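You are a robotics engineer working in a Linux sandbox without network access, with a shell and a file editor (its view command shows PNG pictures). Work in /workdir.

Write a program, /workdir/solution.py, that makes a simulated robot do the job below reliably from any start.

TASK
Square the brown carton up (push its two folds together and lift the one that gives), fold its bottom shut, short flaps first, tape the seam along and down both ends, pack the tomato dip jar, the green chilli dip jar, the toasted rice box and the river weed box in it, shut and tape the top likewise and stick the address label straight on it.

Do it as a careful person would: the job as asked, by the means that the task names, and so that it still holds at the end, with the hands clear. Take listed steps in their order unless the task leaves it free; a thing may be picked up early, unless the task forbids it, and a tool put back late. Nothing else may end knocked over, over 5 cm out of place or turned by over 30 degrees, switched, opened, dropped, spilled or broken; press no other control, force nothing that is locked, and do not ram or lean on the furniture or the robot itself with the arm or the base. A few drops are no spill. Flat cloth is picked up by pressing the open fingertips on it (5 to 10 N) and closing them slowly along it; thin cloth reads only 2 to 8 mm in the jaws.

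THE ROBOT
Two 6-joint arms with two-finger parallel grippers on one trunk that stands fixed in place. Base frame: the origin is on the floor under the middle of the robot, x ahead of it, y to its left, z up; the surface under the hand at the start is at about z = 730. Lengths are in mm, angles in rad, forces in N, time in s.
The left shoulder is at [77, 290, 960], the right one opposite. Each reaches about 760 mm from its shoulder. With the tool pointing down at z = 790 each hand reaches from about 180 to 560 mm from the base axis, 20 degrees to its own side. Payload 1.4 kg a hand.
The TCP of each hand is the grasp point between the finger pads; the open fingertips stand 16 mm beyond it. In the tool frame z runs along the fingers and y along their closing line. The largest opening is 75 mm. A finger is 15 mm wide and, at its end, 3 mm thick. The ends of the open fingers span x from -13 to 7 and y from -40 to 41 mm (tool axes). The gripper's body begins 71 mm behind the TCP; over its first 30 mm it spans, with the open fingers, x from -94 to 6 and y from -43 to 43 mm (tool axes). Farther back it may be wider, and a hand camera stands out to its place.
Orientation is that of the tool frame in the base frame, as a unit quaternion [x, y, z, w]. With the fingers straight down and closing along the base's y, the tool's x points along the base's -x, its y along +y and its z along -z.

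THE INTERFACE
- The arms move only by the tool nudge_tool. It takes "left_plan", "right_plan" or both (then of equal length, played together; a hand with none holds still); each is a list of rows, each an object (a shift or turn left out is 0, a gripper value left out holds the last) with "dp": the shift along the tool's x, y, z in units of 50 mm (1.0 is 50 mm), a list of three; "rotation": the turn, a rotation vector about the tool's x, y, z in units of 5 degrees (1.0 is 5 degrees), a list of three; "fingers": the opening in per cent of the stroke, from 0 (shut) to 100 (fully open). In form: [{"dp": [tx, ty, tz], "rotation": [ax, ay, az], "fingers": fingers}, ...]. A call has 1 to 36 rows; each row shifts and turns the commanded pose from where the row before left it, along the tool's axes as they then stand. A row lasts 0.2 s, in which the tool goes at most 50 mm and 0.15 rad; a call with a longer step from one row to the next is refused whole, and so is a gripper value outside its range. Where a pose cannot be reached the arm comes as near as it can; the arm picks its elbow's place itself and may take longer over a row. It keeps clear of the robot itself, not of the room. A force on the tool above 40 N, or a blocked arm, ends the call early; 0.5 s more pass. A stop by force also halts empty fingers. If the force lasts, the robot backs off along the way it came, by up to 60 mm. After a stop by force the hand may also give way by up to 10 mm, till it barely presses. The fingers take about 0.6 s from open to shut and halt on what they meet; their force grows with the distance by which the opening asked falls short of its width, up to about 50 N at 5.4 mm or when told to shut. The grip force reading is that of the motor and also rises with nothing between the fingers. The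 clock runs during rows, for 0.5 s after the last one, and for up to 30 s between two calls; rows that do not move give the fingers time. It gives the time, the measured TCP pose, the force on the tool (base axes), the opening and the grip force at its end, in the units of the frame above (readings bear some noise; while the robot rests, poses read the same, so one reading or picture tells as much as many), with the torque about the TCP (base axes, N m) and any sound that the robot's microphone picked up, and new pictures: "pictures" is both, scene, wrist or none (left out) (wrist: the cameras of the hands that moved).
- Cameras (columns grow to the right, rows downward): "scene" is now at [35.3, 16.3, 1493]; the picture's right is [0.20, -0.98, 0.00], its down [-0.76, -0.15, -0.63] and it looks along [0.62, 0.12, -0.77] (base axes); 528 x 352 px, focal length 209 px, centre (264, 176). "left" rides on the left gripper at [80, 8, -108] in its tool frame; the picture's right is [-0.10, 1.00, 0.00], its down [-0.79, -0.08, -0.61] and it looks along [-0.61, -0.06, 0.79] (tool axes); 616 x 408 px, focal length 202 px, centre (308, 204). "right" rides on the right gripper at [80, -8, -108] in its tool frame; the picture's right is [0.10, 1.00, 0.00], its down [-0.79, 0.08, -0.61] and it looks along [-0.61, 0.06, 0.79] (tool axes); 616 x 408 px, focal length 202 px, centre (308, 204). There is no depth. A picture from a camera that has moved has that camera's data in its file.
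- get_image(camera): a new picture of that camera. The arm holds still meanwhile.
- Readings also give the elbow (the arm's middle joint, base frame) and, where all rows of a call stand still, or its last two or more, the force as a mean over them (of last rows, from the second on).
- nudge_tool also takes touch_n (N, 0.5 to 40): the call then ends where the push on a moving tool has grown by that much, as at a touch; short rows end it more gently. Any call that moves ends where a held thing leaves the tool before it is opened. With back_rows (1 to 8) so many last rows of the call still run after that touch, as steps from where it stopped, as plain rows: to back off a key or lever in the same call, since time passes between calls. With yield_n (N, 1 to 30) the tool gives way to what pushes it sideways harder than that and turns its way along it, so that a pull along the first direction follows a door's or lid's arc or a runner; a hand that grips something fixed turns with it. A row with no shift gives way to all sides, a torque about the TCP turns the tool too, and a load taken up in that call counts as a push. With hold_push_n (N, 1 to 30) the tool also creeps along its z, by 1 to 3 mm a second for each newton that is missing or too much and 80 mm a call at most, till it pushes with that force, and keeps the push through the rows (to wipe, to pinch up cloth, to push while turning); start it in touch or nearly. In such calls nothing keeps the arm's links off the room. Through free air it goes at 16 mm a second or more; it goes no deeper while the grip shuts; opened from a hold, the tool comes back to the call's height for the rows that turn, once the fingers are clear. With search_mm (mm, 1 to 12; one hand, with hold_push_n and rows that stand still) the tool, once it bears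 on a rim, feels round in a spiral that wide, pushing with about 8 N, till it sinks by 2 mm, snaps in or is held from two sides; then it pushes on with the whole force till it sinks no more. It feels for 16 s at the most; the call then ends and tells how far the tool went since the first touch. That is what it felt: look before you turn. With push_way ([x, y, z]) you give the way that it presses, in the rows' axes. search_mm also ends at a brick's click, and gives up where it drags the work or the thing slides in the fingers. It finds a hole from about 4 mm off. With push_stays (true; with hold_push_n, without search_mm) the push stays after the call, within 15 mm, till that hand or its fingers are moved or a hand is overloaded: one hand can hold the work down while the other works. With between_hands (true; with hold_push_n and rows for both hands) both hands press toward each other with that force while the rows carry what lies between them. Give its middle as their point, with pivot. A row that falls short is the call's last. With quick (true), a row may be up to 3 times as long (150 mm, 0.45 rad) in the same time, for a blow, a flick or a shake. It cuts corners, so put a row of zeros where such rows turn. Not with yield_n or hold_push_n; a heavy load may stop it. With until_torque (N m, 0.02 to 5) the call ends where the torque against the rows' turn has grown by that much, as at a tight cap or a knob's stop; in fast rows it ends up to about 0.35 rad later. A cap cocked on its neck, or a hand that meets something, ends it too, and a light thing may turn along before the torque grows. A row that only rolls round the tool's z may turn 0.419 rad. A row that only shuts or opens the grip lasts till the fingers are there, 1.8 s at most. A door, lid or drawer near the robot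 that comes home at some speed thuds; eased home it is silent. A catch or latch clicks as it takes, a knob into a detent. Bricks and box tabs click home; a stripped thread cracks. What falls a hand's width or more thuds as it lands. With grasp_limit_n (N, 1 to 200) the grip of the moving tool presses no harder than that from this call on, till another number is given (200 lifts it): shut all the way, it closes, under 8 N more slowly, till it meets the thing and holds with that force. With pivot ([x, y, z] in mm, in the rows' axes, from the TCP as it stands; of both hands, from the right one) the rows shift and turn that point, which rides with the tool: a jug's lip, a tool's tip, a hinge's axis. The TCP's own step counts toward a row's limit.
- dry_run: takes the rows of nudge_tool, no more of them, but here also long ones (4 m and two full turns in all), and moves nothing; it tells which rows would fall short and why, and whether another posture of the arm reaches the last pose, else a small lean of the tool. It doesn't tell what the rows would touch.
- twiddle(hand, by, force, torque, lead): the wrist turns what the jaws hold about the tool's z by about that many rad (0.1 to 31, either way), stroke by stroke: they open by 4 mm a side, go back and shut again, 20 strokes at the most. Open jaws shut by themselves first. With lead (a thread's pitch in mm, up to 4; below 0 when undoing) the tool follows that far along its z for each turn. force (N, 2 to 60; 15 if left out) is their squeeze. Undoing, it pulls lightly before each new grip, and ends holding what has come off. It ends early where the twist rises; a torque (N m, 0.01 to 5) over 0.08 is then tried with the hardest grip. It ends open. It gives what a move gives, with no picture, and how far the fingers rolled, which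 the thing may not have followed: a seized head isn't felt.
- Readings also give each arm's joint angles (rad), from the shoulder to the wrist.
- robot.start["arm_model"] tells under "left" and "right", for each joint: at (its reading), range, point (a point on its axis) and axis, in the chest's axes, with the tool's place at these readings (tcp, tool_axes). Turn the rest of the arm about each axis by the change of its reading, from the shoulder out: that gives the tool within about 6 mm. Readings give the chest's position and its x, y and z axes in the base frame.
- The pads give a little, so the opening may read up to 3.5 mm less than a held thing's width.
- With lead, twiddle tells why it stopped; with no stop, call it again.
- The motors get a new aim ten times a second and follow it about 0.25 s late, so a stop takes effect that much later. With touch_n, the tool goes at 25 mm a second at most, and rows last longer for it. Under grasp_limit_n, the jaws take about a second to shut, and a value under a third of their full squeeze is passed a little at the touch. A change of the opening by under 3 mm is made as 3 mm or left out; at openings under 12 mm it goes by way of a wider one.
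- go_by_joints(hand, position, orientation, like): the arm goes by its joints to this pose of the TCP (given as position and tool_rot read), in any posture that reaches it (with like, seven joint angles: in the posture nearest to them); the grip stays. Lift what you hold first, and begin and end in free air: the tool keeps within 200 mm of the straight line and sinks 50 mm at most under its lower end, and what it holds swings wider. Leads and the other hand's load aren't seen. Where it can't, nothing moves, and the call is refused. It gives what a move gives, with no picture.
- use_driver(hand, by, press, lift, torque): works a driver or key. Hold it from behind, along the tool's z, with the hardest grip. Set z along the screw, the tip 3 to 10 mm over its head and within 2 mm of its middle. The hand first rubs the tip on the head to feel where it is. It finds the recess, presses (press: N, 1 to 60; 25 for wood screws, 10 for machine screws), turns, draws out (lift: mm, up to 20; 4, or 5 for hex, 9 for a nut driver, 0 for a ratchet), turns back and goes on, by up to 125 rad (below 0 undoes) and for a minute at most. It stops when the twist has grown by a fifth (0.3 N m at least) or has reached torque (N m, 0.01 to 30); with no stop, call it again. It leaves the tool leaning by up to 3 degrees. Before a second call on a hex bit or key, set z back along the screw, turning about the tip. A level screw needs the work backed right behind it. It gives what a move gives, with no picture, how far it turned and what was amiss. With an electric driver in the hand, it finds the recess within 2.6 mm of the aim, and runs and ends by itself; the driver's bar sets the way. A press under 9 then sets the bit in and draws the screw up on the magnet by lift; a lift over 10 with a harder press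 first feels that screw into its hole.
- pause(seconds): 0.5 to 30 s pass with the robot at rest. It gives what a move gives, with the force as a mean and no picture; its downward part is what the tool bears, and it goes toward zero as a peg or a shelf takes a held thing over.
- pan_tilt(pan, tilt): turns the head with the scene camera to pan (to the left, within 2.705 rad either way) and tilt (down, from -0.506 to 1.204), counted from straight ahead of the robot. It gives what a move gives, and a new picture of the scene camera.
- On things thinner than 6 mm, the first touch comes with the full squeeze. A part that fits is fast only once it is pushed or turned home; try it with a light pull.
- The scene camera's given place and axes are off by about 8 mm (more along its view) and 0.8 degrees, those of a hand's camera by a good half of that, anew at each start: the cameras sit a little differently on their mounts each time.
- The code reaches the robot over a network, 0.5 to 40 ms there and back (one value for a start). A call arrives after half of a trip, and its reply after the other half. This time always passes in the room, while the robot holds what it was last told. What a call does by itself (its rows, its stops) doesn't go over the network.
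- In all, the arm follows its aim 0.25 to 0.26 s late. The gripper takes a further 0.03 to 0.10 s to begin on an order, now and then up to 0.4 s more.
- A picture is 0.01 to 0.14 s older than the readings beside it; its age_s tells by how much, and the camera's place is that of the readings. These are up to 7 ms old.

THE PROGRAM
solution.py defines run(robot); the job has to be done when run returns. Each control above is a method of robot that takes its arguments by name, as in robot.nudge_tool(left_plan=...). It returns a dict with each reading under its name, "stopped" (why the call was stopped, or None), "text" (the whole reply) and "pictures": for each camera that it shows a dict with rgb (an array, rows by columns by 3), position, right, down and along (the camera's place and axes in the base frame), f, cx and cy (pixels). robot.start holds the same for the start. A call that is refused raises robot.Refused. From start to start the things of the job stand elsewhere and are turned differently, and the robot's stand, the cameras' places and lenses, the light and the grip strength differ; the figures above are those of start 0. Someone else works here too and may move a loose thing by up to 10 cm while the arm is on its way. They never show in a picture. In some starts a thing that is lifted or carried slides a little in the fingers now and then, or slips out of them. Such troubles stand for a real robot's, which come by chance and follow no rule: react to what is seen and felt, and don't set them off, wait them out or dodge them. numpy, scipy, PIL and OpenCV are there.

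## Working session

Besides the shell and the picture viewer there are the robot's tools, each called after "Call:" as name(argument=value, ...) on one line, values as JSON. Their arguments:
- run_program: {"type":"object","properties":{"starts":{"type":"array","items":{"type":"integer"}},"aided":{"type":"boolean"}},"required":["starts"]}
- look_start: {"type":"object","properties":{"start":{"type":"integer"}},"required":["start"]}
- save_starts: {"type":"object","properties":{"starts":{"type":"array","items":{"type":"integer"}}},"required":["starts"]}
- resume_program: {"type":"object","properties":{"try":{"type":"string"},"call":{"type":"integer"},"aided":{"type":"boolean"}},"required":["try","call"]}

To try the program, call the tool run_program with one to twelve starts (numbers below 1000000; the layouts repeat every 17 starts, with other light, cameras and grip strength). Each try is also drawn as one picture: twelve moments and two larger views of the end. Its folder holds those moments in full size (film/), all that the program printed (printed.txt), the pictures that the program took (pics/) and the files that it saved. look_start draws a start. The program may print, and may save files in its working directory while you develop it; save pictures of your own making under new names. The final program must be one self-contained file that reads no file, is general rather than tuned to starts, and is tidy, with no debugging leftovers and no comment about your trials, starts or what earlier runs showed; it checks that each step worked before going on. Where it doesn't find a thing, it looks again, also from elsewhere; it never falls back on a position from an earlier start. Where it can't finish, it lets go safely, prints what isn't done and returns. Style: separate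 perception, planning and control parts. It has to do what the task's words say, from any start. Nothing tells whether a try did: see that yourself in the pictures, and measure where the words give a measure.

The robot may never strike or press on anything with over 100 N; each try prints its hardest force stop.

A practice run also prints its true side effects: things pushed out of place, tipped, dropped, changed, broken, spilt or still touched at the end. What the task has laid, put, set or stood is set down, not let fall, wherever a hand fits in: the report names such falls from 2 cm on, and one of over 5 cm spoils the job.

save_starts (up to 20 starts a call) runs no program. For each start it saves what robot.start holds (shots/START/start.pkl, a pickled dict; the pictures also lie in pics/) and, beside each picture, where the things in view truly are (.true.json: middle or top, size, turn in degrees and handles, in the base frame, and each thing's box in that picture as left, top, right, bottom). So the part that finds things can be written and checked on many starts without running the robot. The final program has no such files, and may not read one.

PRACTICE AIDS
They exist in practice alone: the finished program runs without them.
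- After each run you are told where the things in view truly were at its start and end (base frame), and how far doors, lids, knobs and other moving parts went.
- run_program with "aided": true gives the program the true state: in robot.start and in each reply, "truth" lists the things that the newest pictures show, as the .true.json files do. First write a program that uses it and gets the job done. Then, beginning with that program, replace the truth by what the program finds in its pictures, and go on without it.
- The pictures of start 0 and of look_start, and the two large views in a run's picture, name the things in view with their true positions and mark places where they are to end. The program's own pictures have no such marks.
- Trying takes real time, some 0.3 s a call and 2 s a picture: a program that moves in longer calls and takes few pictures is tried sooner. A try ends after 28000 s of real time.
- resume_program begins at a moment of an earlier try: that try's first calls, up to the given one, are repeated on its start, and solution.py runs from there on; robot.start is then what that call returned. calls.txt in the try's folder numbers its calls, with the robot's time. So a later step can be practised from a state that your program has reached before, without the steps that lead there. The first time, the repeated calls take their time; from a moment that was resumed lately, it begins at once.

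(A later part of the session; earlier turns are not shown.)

```bash
cd /workdir && cat src/50_hands.py src/45_eyes.py src/70_run.py
```

```text
class Hands:
    """The moves that all steps are made of."""

    def __init__(self, rig):
        self.rig, self.left, self.right = rig, rig.left, rig.right
        self.world, self.origins, self.lost = World(), {}, set()
        self.eyes, self.plan = Eyes(rig, self.world), LabellingPlanner(self.world, rig.left, rig.right)

    def move(self, arm, way, **options):
        self.rig.move(**{arm.name: way}, **options)

    def move_all(self, ways, **options):
        self.rig.move(**{arm.name: way for arm, way in ways.items()}, **options)

    def bear(self, legs, **options):
        self.rig.bear(**{arm.name: leg for arm, leg in legs.items()}, **options)

    def go(self, arm, to, opening=None, **room):
        """Take a hand through free air to a pose or a posture."""
        q = to if isinstance(to, np.ndarray) else arm.model.inverse(to)[0]
        widest = arm.opening if opening is None else max(opening, arm.opening)
        if np.abs(q - arm.q_goal).max() < 0.01 and opening is None:
            return
        space = self.plan.space(arm, widest, **room)
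        if arm.held is None:
            space.held = np.vstack([hand_balls(part * widest)[:FINGER_BALLS] for part in (0, 0.5)])
        laden = arm.holds is not None and arm.holds[0].name in self.origins
        way = laden and space.first_free(self.plan.carrying_ways(arm, q))
        way = [Go(posture, opening) for posture in way or space.route(arm.q_goal, q)]
        if opening is not None and opening < widest - 3:
            first = way[0].to
            way.insert(0, Go(arm.q_goal + (first - arm.q_goal) * 50 / max(50, arm.goal.gap(arm.model.forward(first))[0])))
        self.move(arm, way, speed=100 if laden else 230, spin=0.7)
        if arm.adrift or np.abs(arm.q_goal - arm.q + arm.trim).max() > 0.02 or arm.trim.any():
            self.rig.anchor(arm)
        if opening == 0:
            self.check_empty(arm)

    def check_empty(self, arm):
        """Make sure that fingers which were told to shut have caught nothing."""
        before = np.inf
        while 1.5 < arm.width < before - 1:
            before = arm.width
            self.rig.move(**{arm.name: Go()}, rest=2)
        if arm.width > 1.5:
            self.rig.grip(arm, arm.width + 20)
            raise Trouble(f"the {arm.name} fingers shut on something")

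    def park(self, *arms):
        for arm in arms:
            self.go(arm, Planner.PARKS[arm.name])

    def locate(self, thing, *arms, **options):
        """A thing as it is now. If it is not seen, the hands make way and then look for it themselves."""
        seen = self.eyes.find(thing, *arms, **options)
        idle = [arm for arm in (self.right, self.left) if not arm.busy]
        if not seen and idle:
            self.park(*idle)
            seen = self.eyes.find(thing, **options)
        for arm in idle * (not seen):
            for q in self.plan.lookouts(arm, thing.pose.p, 2, (220, 380), 30):
                self.go(arm, q)
                seen = seen or self.eyes.find(thing, arm, **options)
            self.park(arm)
            if seen:
                break
        if not seen:
            raise Trouble(f"the {self.miss(thing).name} was not found")
        return seen

    def miss(self, thing):
        """Note that a thing may have fallen over, if it is of a kind that can."""
        if len(thing.stances()) > 1:
            self.lost.add(thing.name)
        return thing

    def look_round(self, thing):
        """A thing that may have fallen, however it has come to rest. The nearer hand keeps well off as it looks for it."""
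        views, idle = [], [arm for arm in (self.left, self.right) if not arm.busy]
        arm = min(idle, key=lambda arm: norm(thing.pose.p - arm.model.chain.base))
        for q in self.plan.lookouts(arm, thing.pose.p, 2, (260, 420), 110):
            self.go(arm, q)
            views.append(self.rig.look(arm.name))
        self.park(arm)
        return self.eyes.find_among(thing.stances(), [*views, self.rig.look("scene")]) or self.locate(thing.upright())

    def approach(self, name, plan, **options):
        """Bring hands to their places before a thing, anew if it is then seen elsewhere.

        The plan takes the thing and gives what was chosen, and a function that gives for
        the thing a waypoint for each hand. Returns the thing and what was chosen."""
        for _ in range(4):
            thing = self.world[name]
            chosen, hover = plan(thing)
            legs = hover(thing)
            self.park(*[arm for arm in (self.left, self.right) if arm is not next(iter(legs)) and not arm.busy])
            for arm, leg in legs.items():
                self.go(arm, leg.to, leg.opening)
            goals = [arm.q_goal for arm in legs]
            seen = self.locate(thing, *legs, **options)
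            length, angle = thing.pose.gap(seen.pose)
            if length < 14 and angle < 0.14:
                for (arm, leg), q in zip(hover(seen).items(), goals):
                    if arm.q_goal is not q:
                        self.go(arm, leg.to, leg.opening)
                self.move_all(hover(seen), speed=80)
                self.rig.settle(*legs)
                return seen, chosen
        raise Trouble(f"the {name} does not stay in its place")

    def drag(self, start, goal, touches, force):
        """Press fingertips on a thing that they hover over, and lead its frame from a start to a goal."""
        def legs(frame, height, pushes):
            return {arm.name: Go(touch.pose(frame, height * Z), push=pushes[arm], at=touch.tip) for arm, touch in touches.items()}
        weight = {arm: -force * Z for arm in touches}
        self.rig.move(**legs(start, 0, {arm: 0 * Z for arm in touches}), speed=50)
        self.rig.bear(**legs(start, 0, weight))
        count = 1 + int(max(norm(goal(touch.point) - start(touch.point)) for touch in touches.values()) / 30)
        frames = [slide(start, goal, part) for part in np.linspace(0, 1, count + 1)]
        friction = dict.fromkeys(touches, 0.4 * force)
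        for before, after in zip(frames, frames[1:]):
            ways = {arm: unit(after(touch.point) - before(touch.point) + 1e-6 * X) for arm, touch in touches.items()}
            self.rig.move(**legs(after, 0, {arm: weight[arm] + friction[arm] * ways[arm] for arm in touches}), speed=80)
            for arm, touch in touches.items():
                friction[arm] = np.clip(friction[arm] + 0.7 * arm.error(touch.tip) @ ways[arm], 0, force)
        self.rig.bear(**{arm.name: Go(arm.pose, push=0 * Z, at=touch.tip) for arm, touch in touches.items()})
        self.move_all({arm: arm.goal.moved(30 * Z) for arm in touches})

    def grasp(self, thing, hold):
        """Close in on a thing that the hand hovers before, and grip it."""
        arm, pose = hold.arm, thing.pose * hold.pose
        self.move(arm, pose.backed(20), speed=110)
        self.rig.settle(arm, within=1.5, tries=1)
        self.move(arm, pose, speed=60)
        self.rig.grip(arm, 0, grasp_limit_n=thing.SQUEEZE)

    def pick(self, thing, hold):
        arm = hold.arm
        self.grasp(thing, hold)
        if abs(arm.width - thing.GIRTH) > 8:
            self.release(hold)
            raise Trouble(f"the grip missed the {self.miss(thing).name}")
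        arm.take(thing, Hold(arm, hold.pose, min(hold.opening, 64), hold.way_in))
        self.origins[thing.name] = self.world.things.pop(thing.name).pose
        self.move(arm, arm.pose.moved(30 * Z), speed=80)

    def set_down(self, arm, goal, height=30):
        """Carry what a hand holds to a pose and let it go there."""
        thing, hold = arm.holds
        pose = goal * hold.settled(0.5)
        self.go(arm, pose.moved(height * Z))
        self.rig.settle(arm, within=1.5)
        self.move(arm, pose.moved(-3 * Z), speed=50)
        arm.unload()
        self.move(arm, pose)
        self.release(hold)
        return self.world.put(thing.at(goal))

    def lift_off(self, arm, touch):
        """Ease a pressing fingertip and raise it."""
        self.bear({arm: Go(arm.pose, push=0 * Z, at=touch.tip)})
        self.move(arm, arm.goal.moved(30 * Z))

    def release(self, hold):
        arm = hold.arm
        self.rig.grip(arm, hold.opening)
        arm.holds = arm.held = None
        arm.unload()
        self.move(arm, arm.goal.backed(hold.way_in), speed=110)

    def let_go(self, arm):
        """Open a hand wherever it is. A thing that it has lost is taken to lie under it, till it is seen."""
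        thing, hold = arm.holds
        self.rig.grip(arm, 24)
        arm.holds = arm.held = None
        arm.unload()
        if thing.name in self.origins:
            self.world.put(thing.at(arm.pose * hold.pose.inverse()).upright())
            self.lost.add(thing.name)

    def grip_card(self, hold):
        self.rig.grip(hold.arm, 0, grasp_limit_n=Carton.SQUEEZE)
        if not 1.0 < hold.arm.width < 6:
            self.release(hold)
            raise Trouble("the grip missed the flap")
        hold.arm.holds = (self.world["carton"], hold)


class Eyes:
    """Takes pictures and keeps the world up to date with them."""
    HEAD = ((-0.25, 0.95), (0.3, 0.85), (-0.8, 1.0))

    def __init__(self, rig, world):
        self.rig, self.world = rig, world

    def screened(self, views, name):
        for view in views:
            view.screens = self.world.solids("table", "surroundings", "label feeder", name)
        return views

    def allowed(self, name):
        """A test for places at which a thing of that name may be."""
        others = self.world.solids("table", "surroundings", "carton", name)
        return lambda point: self.world.table.in_use(point) and (
            name == "address label" or distance(others, vec(*point[:2], TABLE + 20)) > 0)

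    def search(self, view, thing):
        fit = search(self.screened([view], thing.name)[0], thing, self.allowed(thing.name))
        return fit and fit.thing

    def fit(self, views, thing, spread=leeway(10, 6), reach=20):
        """The thing near where it is thought to be, or None."""
        fit = Fit(self.screened(views, thing.name), thing, spread, reach)
        return fit if fit.quality > 0.6 and fit.count > 10 else None

    def find(self, thing, *arms, spread=leeway(10, 6)):
        """A thing as some hands' cameras and the scene camera show it now, or None."""
        views = [self.rig.look(arm.name) for arm in arms]
        fit = self.fit(views, thing, spread) if views and not isinstance(thing, Carton) else None
        if fit is None or fit.count < 25:
            views.append(self.rig.look("scene"))
            fit = self.fit(views, thing, spread)
        if fit is None and isinstance(thing, Carton):
            fit = self.fit(views, thing, leeway(30, 6), 50)
            fit = fit and self.fit(views, fit.thing, spread)
        for view in views[::-1] * (fit is None):
            guess = self.search(view, thing)
            fit = guess and self.fit(views, guess, spread)
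            if fit:
                break
        if fit and isinstance(thing, Carton) and (better := misjudged_flaps(views, fit.thing)):
            fit = self.fit(views, fit.thing.folded(better), spread) or fit
        return fit and self.world.put(fit.thing)

    def refresh(self):
        """Note which of the loose things that the scene camera sees have been moved."""
        view = self.rig.look("scene")
        for name in ("tape gun", *[good.name for good in GOODS]):
            if name in self.world.things and not self.fit([view], self.world[name], leeway(3, 3), 8):
                self.world.put(self.search(view, self.world[name]) or self.world[name])

    def find_among(self, guesses, views, spread=leeway(10, 8)):
        """A thing in that one of some states, the likeliest first, which some views bear out best. Or None."""
        found = []
        for rank, guess in enumerate(guesses):
            fits = [self.fit(views, start, spread) for start in (guess, *[self.search(view, guess) for view in views]) if start]
            found += [(fit.quality - 0.02 * rank, fit.thing) for fit in fits if fit]
        return self.world.put(best_of(found, "see it")[0]) if found else None

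    def find_carton_among(self, guesses):
        return self.find_among(guesses, [self.rig.look("scene")], Carton.LOOSE)

    def check_grip(self, arm):
        """See how a thing has slid in the fingers. Tells whether it was seen there."""
        thing, hold = arm.holds
        if arm.lost_hold:
            raise Trouble(f"the {thing.name} slipped out of the fingers")
        arm.held = None
        views = [self.rig.look(arm.name), self.rig.look("scene")]
        expected = Gripped(thing, hold.pose, arm.pose)
        fit = self.fit(views, expected, thing.SLIP, 14) or self.fit(views[:1], expected, thing.SLIP, 14)
        arm.take(thing.at((fit.thing if fit else expected).pose), hold)
        return fit is not None

    def taped_share(self, camera, end, side):
        """The part of an end's seam (side 0), or of its tail on the right (-1) or the left (1) wall, that shows tape.

        Tape is less blue than the card beside it, in any light."""
        view = self.rig.look(camera)
        fit = self.fit([view], self.world["carton"], leeway(4, 2), 10)
        seam = (fit.thing if fit else self.world["carton"]).seam(end)
        x, y, z = grid([side * Carton.HALF[0]], (-12, 12), range(-12, -37, -8)) if side else grid(range(-90, 91, 10), (-12, 12), [0])
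        track, beside = seam(np.column_stack([x, y, z])), seam(np.column_stack([x, 4 * y, z]))
        seen, warmth = view.sees(track) & view.sees(beside), -np.diff(view.chroma())[..., 0]
        if seen.mean() < 0.5:
            raise Trouble("the tape could not be seen")
        track, beside = (view.sample(warmth, view.project(points[seen])[0]) for points in (track, beside))
        return np.mean(track - np.median(beside) > 0.17)

    def find_table(self):
        """Find the table and what can be seen on it. Returns the picture."""
        for pan, tilt in self.HEAD:
            self.rig.call("pan_tilt", pan=pan, tilt=tilt)
            view = self.rig.look("scene")
            try:
                self.world.set_table(Table(view))
            except Trouble:
                continue
            for kind in (Carton(), Gun(), Label(), *GOODS):
                self.discover(view, kind)
            return view
        raise Trouble("the table was not found")

    def discover(self, view, kind):
        thing = self.search(view, kind)
        if isinstance(thing, Carton):
            thing = right_way_round(view, thing)
            thing.turns = range(-45, 46, 9)
        if isinstance(thing, Label):
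            thing = thing.at(thing.pose * Pose(R=rz(180 * (thing.pose.R[:, 1] @ self.world.table.pose.R[:, 0] < 0))))
            self.world.put(thing.feeder())
        return thing and self.world.put(thing)

    def calibrate(self, first, views):
        """Calibrate with the things that stayed put from a first scene picture to now. False if the carton did not."""
        last, things = self.rig.look("scene"), []
        for name in ("carton", "tape gun", "address label", *[good.name for good in GOODS]):
            fits = [name in self.world.things and self.fit([view], self.world[name]) for view in (first, last)]
            if all(fits) and np.all(np.less(fits[0].thing.pose.gap(fits[1].thing.pose), (4, 0.1))):
                things.append(self.world[name])
            elif name == "carton":
                return False
        views, before = [first, *views], first.pose
        first.screens = []
        if len(self.rig.calibration.fit(views, things[:1], 18)) < 0.6 * len(views):
            return False
        for thing in things[1:]:
            thing.pose = Pose(first.at_height(first.project(thing.pose.p, before)[0], thing.pose.p[2]), thing.pose.R)
        for doubt in (5, 2):
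            self.rig.calibration.fit(views, things, doubt)
        if "address label" in self.world.things:
            self.world.put(self.world["address label"].feeder())
        for arm in self.rig.arms.values():
            arm.q_goal = arm.model.true_joints(arm.q_command)
        return True

    # ---------------------------------------------------------------- the whole

    def steps(self):
        """What is to be done, in its order: the words for it, a method, and what that takes."""
        return [("find the things", self.survey),
                ("square the carton up", self.square_up),
                ("stand it bottom up", self.set_up, "bottom"),
                ("fold its bottom", self.fold_flaps, "bottom"),
                ("tape its bottom", self.tape, "bottom"),
                ("turn it over", self.set_up, "top"),
                *[(f"pack the {good.name}", self.pack, good.name) for good in GOODS],
                ("fold its top", self.fold_flaps, "top"),
                ("tape its top", self.tape, "top"),
                ("lay the label on it", self.stick_label),
                ("press the label on", self.smooth_label)]

    def persist(self, words, method, *details):
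        """Do a step, if need be in several attempts. Tells whether it is done."""
        for self.attempt in range(self.ATTEMPTS):
            try:
                method(*details)
                return True
            except Exception as trouble:
                print(f"Trouble with the step '{words}': {trouble}")
                self.recover()
        return False

    def recover(self):
        """Stop pushing, get both hands free and out of the way, and look at the table anew."""
        for remedy in (self.ease, self.free_hands, self.free_hands, self.look_anew):
            try:
                remedy()
            except Exception as trouble:
                print(f"Trouble in getting clear: {trouble}")

    def ease(self):
        self.move_all({arm: Go(arm.q, push=0 * Z) for arm in (self.left, self.right)}, speed=80)

    def free_hands(self):
        """Put back what the hands have taken up, but for a label that is still to be laid, and park them."""
        arms = (self.right, self.left)
        for arm in arms:
            if arm.holds and (arm.lost_hold or arm.holds[0].name in self.world.things):
                self.let_go(arm)
        for arm in arms:
            self.move(arm, self.plan.retreat(arm), speed=70)
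        for arm in sorted(arms, key=lambda arm: arm.holds is not None):
            if arm.holds and arm.holds[0].name in self.origins:
                self.set_down(arm, self.origins[arm.holds[0].name])
            self.park(arm)

    def look_anew(self):
        if self.place is not None:
            self.eyes.refresh()
            if not self.eyes.find_carton_among(self.carton.variants()):
                self.locate(self.carton, spread=Carton.LOOSE)
        while self.lost:
            self.look_round(self.world[self.lost.pop()])

    def do(self):
        """Do the job. Returns the words for the steps that are not done."""
        steps = self.steps()
        while steps and self.persist(*steps[0]):
            steps.pop(0)
        ending = [("put the tape gun back", self.return_gun), ("take the hands away", self.free_hands)]
        return [step[0] for step in steps] + [step[0] for step in ending if not self.persist(*step)]


def run(robot):
    undone = Job(Rig(robot)).do()
    print("Not done: " + "; ".join(undone) + "." if undone else "The carton is packed, taped and labelled.")
```

```bash
cd /workdir && cat src/60_job.py
```

```text
# ======================================================================
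# The job
# ======================================================================

class Job(Hands):
    """The steps of the job. Each can be begun anew after trouble."""
    ATTEMPTS = 5

    def __init__(self, rig):
        super().__init__(rig)
        self.place = self.pitches = self.gun_home = self.slope = None
        self.attempt = 0

    @property
    def carton(self):
        return self.world["carton"]

    @property
    def gun(self):
        return self.world["tape gun"]

    def survey(self):
        """Find everything, and calibrate the arms and the cameras on it."""
        self.world.put(Thing("surroundings", [block((100, 900), (-900, 900), (0, 90)),
                                              block((690, 900), (-900, 900), (0, 400))]))
        self.park(self.left, self.right)
        first, views = self.eyes.find_table(), []
        if "carton" not in self.world.things:
            self.seek(Carton())
        for arm in (self.right, self.left):
            postures = self.plan.lookouts(arm, Planner.flat_frame(self.carton.pose).p, 11, (250, 400), 50)
            while postures:
                q = postures.pop(int(np.argmin([np.abs(q - arm.q_goal).max() for q in postures])))
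                try:
                    self.go(arm, q, 0)
                except Trouble:
                    continue
                views.append(self.rig.look(arm.name))
            self.park(arm)
        if not self.eyes.calibrate(first, views):
            raise Trouble("the cameras could not be calibrated")
        view = self.rig.look("scene")
        self.world.set_table(Table(view))
        for kind in (Gun(), Label(), *GOODS):
            if kind.name not in self.world.things:
                self.seek(kind)
            elif not self.eyes.fit([view], self.world[kind.name], leeway(2, 2), 8):
                self.locate(self.world[kind.name])
        self.place = self.plan.work_place()

    def seek(self, kind):
        """Look all over the table, with both hands' cameras, for a thing that has not been seen yet."""
        for arm, side in ((self.left, 1), (self.right, -1)):
            for q in self.plan.lookouts(arm, self.world.table.pose((-100, 200 * side, 0)), 3, (280, 420), 50):
                self.go(arm, q)
                if self.eyes.discover(self.rig.look(arm.name), kind):
                    return self.park(arm)
            self.park(arm)
        raise Trouble(f"the {kind.name} was not found")

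    # ---------------------------------------------------------------- making room

    def clear(self, rooms, better_not=()):
        """Take the goods out of some rooms, if possible to places outside further ones too. Tells whether all are out."""
        self.eyes.refresh()
        for _ in range(10):
            inside = [good for good in self.world.goods() if good.gap(rooms) < 0]
            if not (any(self.carry(good, self.plan.move_away, rooms, better_not) for good in inside)
                    or any(self.get_at(good, rooms) for good in inside)):
                return not inside
        return False

    def clear_work_place(self, place):
        rooms = self.plan.work_room(place)
        if not (self.clear(rooms) or self.clear(rooms[:1], rooms)):
            raise Trouble("the work place could not be cleared")

    def get_at(self, good, rooms):
        """Make it easier to take a good: take a neighbour away, or pull it nearer. Tells whether there was a way."""
        def plan(packet):
            arm, touch, _ = chosen = best_of(self.plan.pulls(packet), f"reach the {packet.name}")
            return chosen, lambda packet: {arm: Go(touch.pose(packet.pose, 30 * Z), 0)}

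        around = [*rooms, Solid(good.pose, (190, 190, 400), True)]
        for other in sorted(self.world.goods(), key=lambda other: norm(other.pose.p - good.pose.p))[1:]:
            if other.gap(around[-1:]) < 0 and self.carry(other, self.plan.move_away, around):
                return True
        if good.fallen:
            return any(self.carry(good, choice, rooms) for choice in (self.plan.move_away, self.plan.lay_handier))
        if isinstance(good, Jar) or not self.plan.pulls(good):
            return False
        packet, (arm, touch, goal) = self.approach(good.name, plan)
        self.drag(packet.pose, goal, {arm: touch}, 3.5)
        return bool(self.locate(packet.at(goal), arm))

    def fetch(self, good, choice, *details):
        """Pick a good up with the hold that a choice gives for it. Returns its hand and its goal, or None if there is no choice."""
        def plan(now):
            chosen = first if now is good else choice(now, *details)
            if not chosen:
                raise Trouble(f"no way was found to take the {good.name}")
            return chosen, lambda now: {chosen[0].arm: Go(chosen[0].hover(now.pose), chosen[0].opening)}

        first = choice(good, *details)
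        if not first:
            return None
        seen, (hold, goal) = self.approach(good.name, plan)
        self.pick(seen, hold)
        return hold.arm, goal

    def carry(self, good, choice, *details):
        """Put a good elsewhere on the table. Tells whether the choice gave a way to do so."""
        fetched = self.fetch(good, choice, *details)
        return fetched and self.locate(self.set_down(*fetched), fetched[0])

    def make_room(self):
        """Drag the flat carton to where both hands can square it, with the goods out of their way."""
        def here():
            return Planner.flat_frame(self.carton.pose)

        def squaring_room(frame):
            return [solid.placed(frame) for solid in self.plan.squaring_room()]

        work_room, far_room = self.plan.work_room(self.place), self.plan.far_room(self.place)
        self.locate(self.carton)
        for _ in range(3):
            if self.plan.fold_pitches(here()):
                far = any(good.gap(far_room) < 0 for good in self.world.goods())
                return far and self.clear(far_room + squaring_room(here()), work_room)
            goal, haste = self.plan.squaring_place()
            if not self.clear(Planner.swept_room(here(), goal, haste) + squaring_room(goal), work_room):
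                raise Trouble("no room could be made for squaring the carton")
            for _ in range(6):
                if self.plan.fold_pitches(here()) or np.all(np.less(here().gap(goal), (4, 0.03))):
                    break
                self.drag_carton(goal, haste)
        raise Trouble("the flat carton could not be brought to a place where it can be squared")

    def drag_carton(self, goal, haste):
        def plan(carton):
            start = Planner.flat_frame(carton.pose)
            length, angle = start.gap(goal)
            end = slide(start, goal, np.minimum(1, min(0.65 / (angle + 1e-3), 1 / haste if length > 40 else 1)), haste)
            touches = self.plan.carton_drag(start, end)
            return (touches, end), lambda carton: {
                arm: Go(touch.pose(Planner.flat_frame(carton.pose), 30 * Z), 0) for arm, touch in touches.items()}
        carton, (touches, end) = self.approach("carton", plan)
        self.drag(Planner.flat_frame(carton.pose), end, touches, 4.0)
        self.locate(carton.at(end * Planner.flat_frame(carton.pose).inverse() * carton.pose), self.left, self.right)

    # ---------------------------------------------------------------- squaring and standing

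    def square_up(self):
        if self.carton.shear < 15:
            self.make_room()
            self.open_up()
        if self.carton.shear < 80:
            self.overbend()

    def take_folds(self, fold, height):
        """Bring a fingertip of each hand against its fold; a function of the shear tells where the right one is."""
        def folds(carton):
            return Folds(Planner.flat_frame(carton.pose), (self.left, self.right), self.pitches, height)

        def plan(carton):
            self.pitches = self.plan.fold_pitches(Planner.flat_frame(carton.pose)) or self.pitches
            return None, lambda carton: folds(carton).legs((-192, 18), fold(carton.shear) + (13, 22))

        carton, _ = self.approach("carton", plan, spread=Carton.LOOSE if self.carton.shear > 8 else leeway(10, 6))
        hands, place = folds(carton), fold(carton.shear)
        self.move_all(hands.legs((-192, -1), place + (13, 0), -1.5 * Z, -1.5 * Z), speed=30)
        (_, low), (_, high) = hands.tips()
        self.move_all(hands.legs((-179, low), (place[0], high), 1.5 * (X - Z), -1.5 * (X + Z)), speed=30)
        return hands

    def open_up(self):
        """Push the flat carton's folds together and lift the right one."""
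        def push(rise, force):
            """Have the right fold where it is when its wall has risen by that angle."""
            place = fold + Carton.WIDTH * vec(cos(rise) - 1, sin(rise) - sin(Carton.FLAT))
            way = unit(vec(foot[0] - place[0], 0, (foot[1] - place[1]) * np.interp(rise, (50, 80), (1, 0))))
            self.bear(hands.legs(foot, place, -force * way[0] * X - Z, force * way), speed=80)

        def gave():
            return fold[0] - foot[0] - norm(np.subtract(*hands.tips())) > 6

        hands = self.take_folds(lambda shear: vec(179, 5), (None, 11.0, 8.5)[self.attempt % 3])
        foot, fold = hands.tips()
        push(Carton.FLAT, 3.5)
        push(7, 10)
        for rise, force in ((8, 13), (14, 13), (22, 12), (30, 10), (36, 9), (43, 8)):
            push(rise, force if gave() else 14 + self.attempt)
        if not gave():
            for rise, force in ((30, 4), (15, 3), (3, 1)):
                push(rise, force)
            raise Trouble("the fold did not give")
        for rise, force in ((55, 7), (70, 5), (85, 3.5), (65, 1.5), (45, 0), (30, 0)):
            push(rise, force)
        self.move_all(hands.legs((-205, 25), (165, 105), 0 * Z, 0 * Z), speed=80)
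        self.see_shear(35, 20, 50, Carton.FLAT)
        if self.carton.shear < 15:
            raise Trouble("the carton fell flat again")

    def overbend(self):
        """Bend the walls of the half open carton beyond square, so that they spring back to it.

        The left hand holds the carton till they stand upright; from there the right one presses it on the table."""
        hands = self.take_folds(Folds.hook, Folds.HOOK)
        foot = hands.tips()[0]
        for shear in np.linspace(self.carton.shear, 88, 4)[1:]:
            self.bear(hands.legs(foot, Folds.hook(shear), 3.5 * X - Z, -3.5 * X - 1.5 * Z), speed=80)
        self.bear(hands.legs(foot, Folds.hook(92), -Z, -2.5 * X - 8 * Z), speed=80)
        self.world.put(self.carton.folded(shear=92))
        self.move(self.left, [hands.leg(-1, place, 0 * Z) for place in Planner.FOLD_WAYS[-1][-2:]])
        self.park(self.left)
        for shear in (105, 120, 133):
            self.bear({self.right: hands.leg(1, Folds.hook(shear), -X - 7 * Z)}, speed=80)
        self.rig.call("pause", seconds=4)
        self.bear({self.right: hands.leg(1, Folds.hook(125) + (0, 3), 0 * Z)}, speed=80)
        self.move(self.right, [hands.leg(1, Folds.hook(shear) + (0, 140 - shear)) for shear in (115, 90)], speed=60)
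        self.see_shear(90, 70, 50)
        if self.carton.shear < 80:
            raise Trouble("the carton did not stay square")

    def see_shear(self, *shears):
        """Take the hands away and see how far the carton stays open, the likeliest shear being named first."""
        self.world.put(self.carton.folded(shear=shears[0]))
        self.park(self.left, self.right)
        self.eyes.find_carton_among([self.carton.folded(shear=shear) for shear in shears])
        self.locate(self.carton, self.left, spread=Carton.LOOSE)

    def set_up(self, end):
        """Stand the carton at the work place with an end up."""
        for _ in range(6):
            upward = self.carton.pose.R[2, 1] * Carton.ENDS[end]
            if upward > 0.7:
                self.clear_work_place(self.place)
                return self.bring_to_place(end, self.place, (14, 0.1))
            if upward < -0.7:
                self.tip_over()
            else:
                self.clear(self.plan.work_room(self.place)[:1], self.plan.work_room(self.place))
                if self.plan.upend(self.carton, end, self.place):
                    self.upend(end)
                else:
                    self.slide_carton(0 * X, self.plan.upending_place(end, self.place))
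        raise Trouble(f"the carton does not stand with its {end} up")

    def upend(self, end):
        """Take the lying carton by its upper long flap and stand it with that end up."""
        def entry(carton, wall, hold, bend):
            return Pose((carton.flap(wall, end) * hold.pose).p, (carton.flap(wall, end, bend) * hold.pose).R)

        def plan(carton):
            chosen = self.plan.upend(carton, end, self.place)
            if not chosen:
                raise Trouble("no way was found to stand the carton up")
            wall, hold, bend, _ = chosen
            return chosen, lambda carton: {hold.arm: Go(entry(carton, wall, hold, bend).backed(hold.way_in), hold.opening)}

        carton, (wall, hold, bend, goal) = self.approach("carton", plan, spread=Carton.LOOSE)
        arm = hold.arm
        self.move(arm, entry(carton, wall, hold, bend), speed=80)
        self.move(arm, Go((carton.flap(wall, end, bend) * hold.pose).moved(8 * Z), 30), speed=60)
        self.grip_card(hold)
        self.move(arm, [carton.at(Planner.upending(carton, end, goal, part)).flap(wall, end, bend * max(0, 1 - 3 * part))
                        * hold.pose for part in np.linspace(0.1, 0.9, 9)], speed=120)
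        self.stand(carton.at(goal).folded({(wall, end): 0}), wall, end, hold)

    def tip_over(self):
        """Lay the upturned carton on its far wall."""
        self.lead_pinched(Planner.PINCH_AT, self.plan.tipping, hanging=(2, 3, 4))

    def slide_carton(self, at, goal):
        self.lead_pinched(at, lambda carton: carton.pose.towards(goal, np.linspace(0, 1, 3)))

    def lead_pinched(self, at, way, hanging=()):
        """Lead the carton between a fingertip of each hand through the poses that a way gives for it."""
        def legs(frame, gap=0, force=0, lift=0):
            ways = {arm: -np.sign(touch.point[0]) * frame.R[:, 0] for arm, touch in touches.items()}
            return {arm: Go(touch.pose(frame, -gap * ways[arm]), 0, force * ways[arm] + lift * Z, touch.tip)
                    for arm, touch in touches.items()}

        def plan(carton):
            touches.update(self.plan.pinch(at, way(carton)))
            return None, lambda carton: legs(carton.pose, 30)

        touches, force = {}, Planner.PINCH
        carton, _ = self.approach("carton", plan, spread=Carton.LOOSE)
        frames = way(carton)
        self.move_all(legs(carton.pose), speed=50)
        self.bear(legs(carton.pose, 0, force))
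        for i in range(1, len(frames.p)):
            self.move_all(legs(frames[i], 0, force, Carton.WEIGHT / 2 * (i in hanging)), speed=40, rest=3 * (i in hanging))
        self.bear(legs(frames[-1]))
        self.move_all(legs(frames[-1], 35), speed=80)
        self.locate(self.world.put(carton.at(frames[-1].moved(3 * Z * bool(hanging)))), spread=Carton.LOOSE)

    def stand(self, carton, wall, end, hold):
        """Lower the carton, held by a flap, to where it is to stand, and let it go."""
        self.world.put(carton)
        self.move(hold.arm, carton.flap(wall, end) * hold.pose, speed=50)
        self.move(hold.arm, hold.arm.goal.moved(max(0, -hold.arm.lag[2] - 2) * Z), speed=80)
        self.rig.settle(hold.arm, within=3.5, tries=2)
        self.release(Hold(hold.arm, hold.pose, 30, 60))
        self.locate(carton, hold.arm, spread=Carton.LOOSE)

    def bring_to_place(self, end, place, slack):
        """Take the standing carton to a place, unless it is there but for some slack (mm and rad)."""
        goal = self.carton.standing(place, end)
        for leniency in (1, 1.2, 1.5, 2):
            if np.all(np.less(self.carton.pose.gap(goal), leniency * vec(*slack))):
                return
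            self.clear_work_place(place)
            if self.world.packed or min(self.carton.flaps[wall, end] for wall in Carton.long_walls(end)) > 20:
                self.slide_carton(20 * Carton.ENDS[end] * Y, goal)
            else:
                self.carry_by_flap(end, goal)
        raise Trouble("the carton could not be brought to the work place")

    def keep_in_place(self, end, place=None, turn=0.2):
        """Bring the carton back if it has strayed far, or at all after trouble."""
        self.bring_to_place(end, place or self.place, (14, min(turn, 0.1)) if self.attempt else (28, turn))

    def carry_by_flap(self, end, goal):
        def plan(carton):
            wall, hold = chosen = self.plan.shift(end, goal)
            return chosen, lambda carton: {hold.arm: Go(hold.hover(carton.flap(wall, end)), hold.opening)}

        carton, (wall, hold) = self.approach("carton", plan, spread=Carton.LOOSE)
        self.move(hold.arm, carton.flap(wall, end) * hold.pose, speed=80)
        self.grip_card(hold)
        self.move(hold.arm, [(carton.at(carton.pose.towards(goal, part)).flap(wall, end) * hold.pose).moved(22 * Z)
                             for part in np.linspace(0, 1, 4)], speed=100)
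        self.stand(carton.at(goal), wall, end, hold)
```

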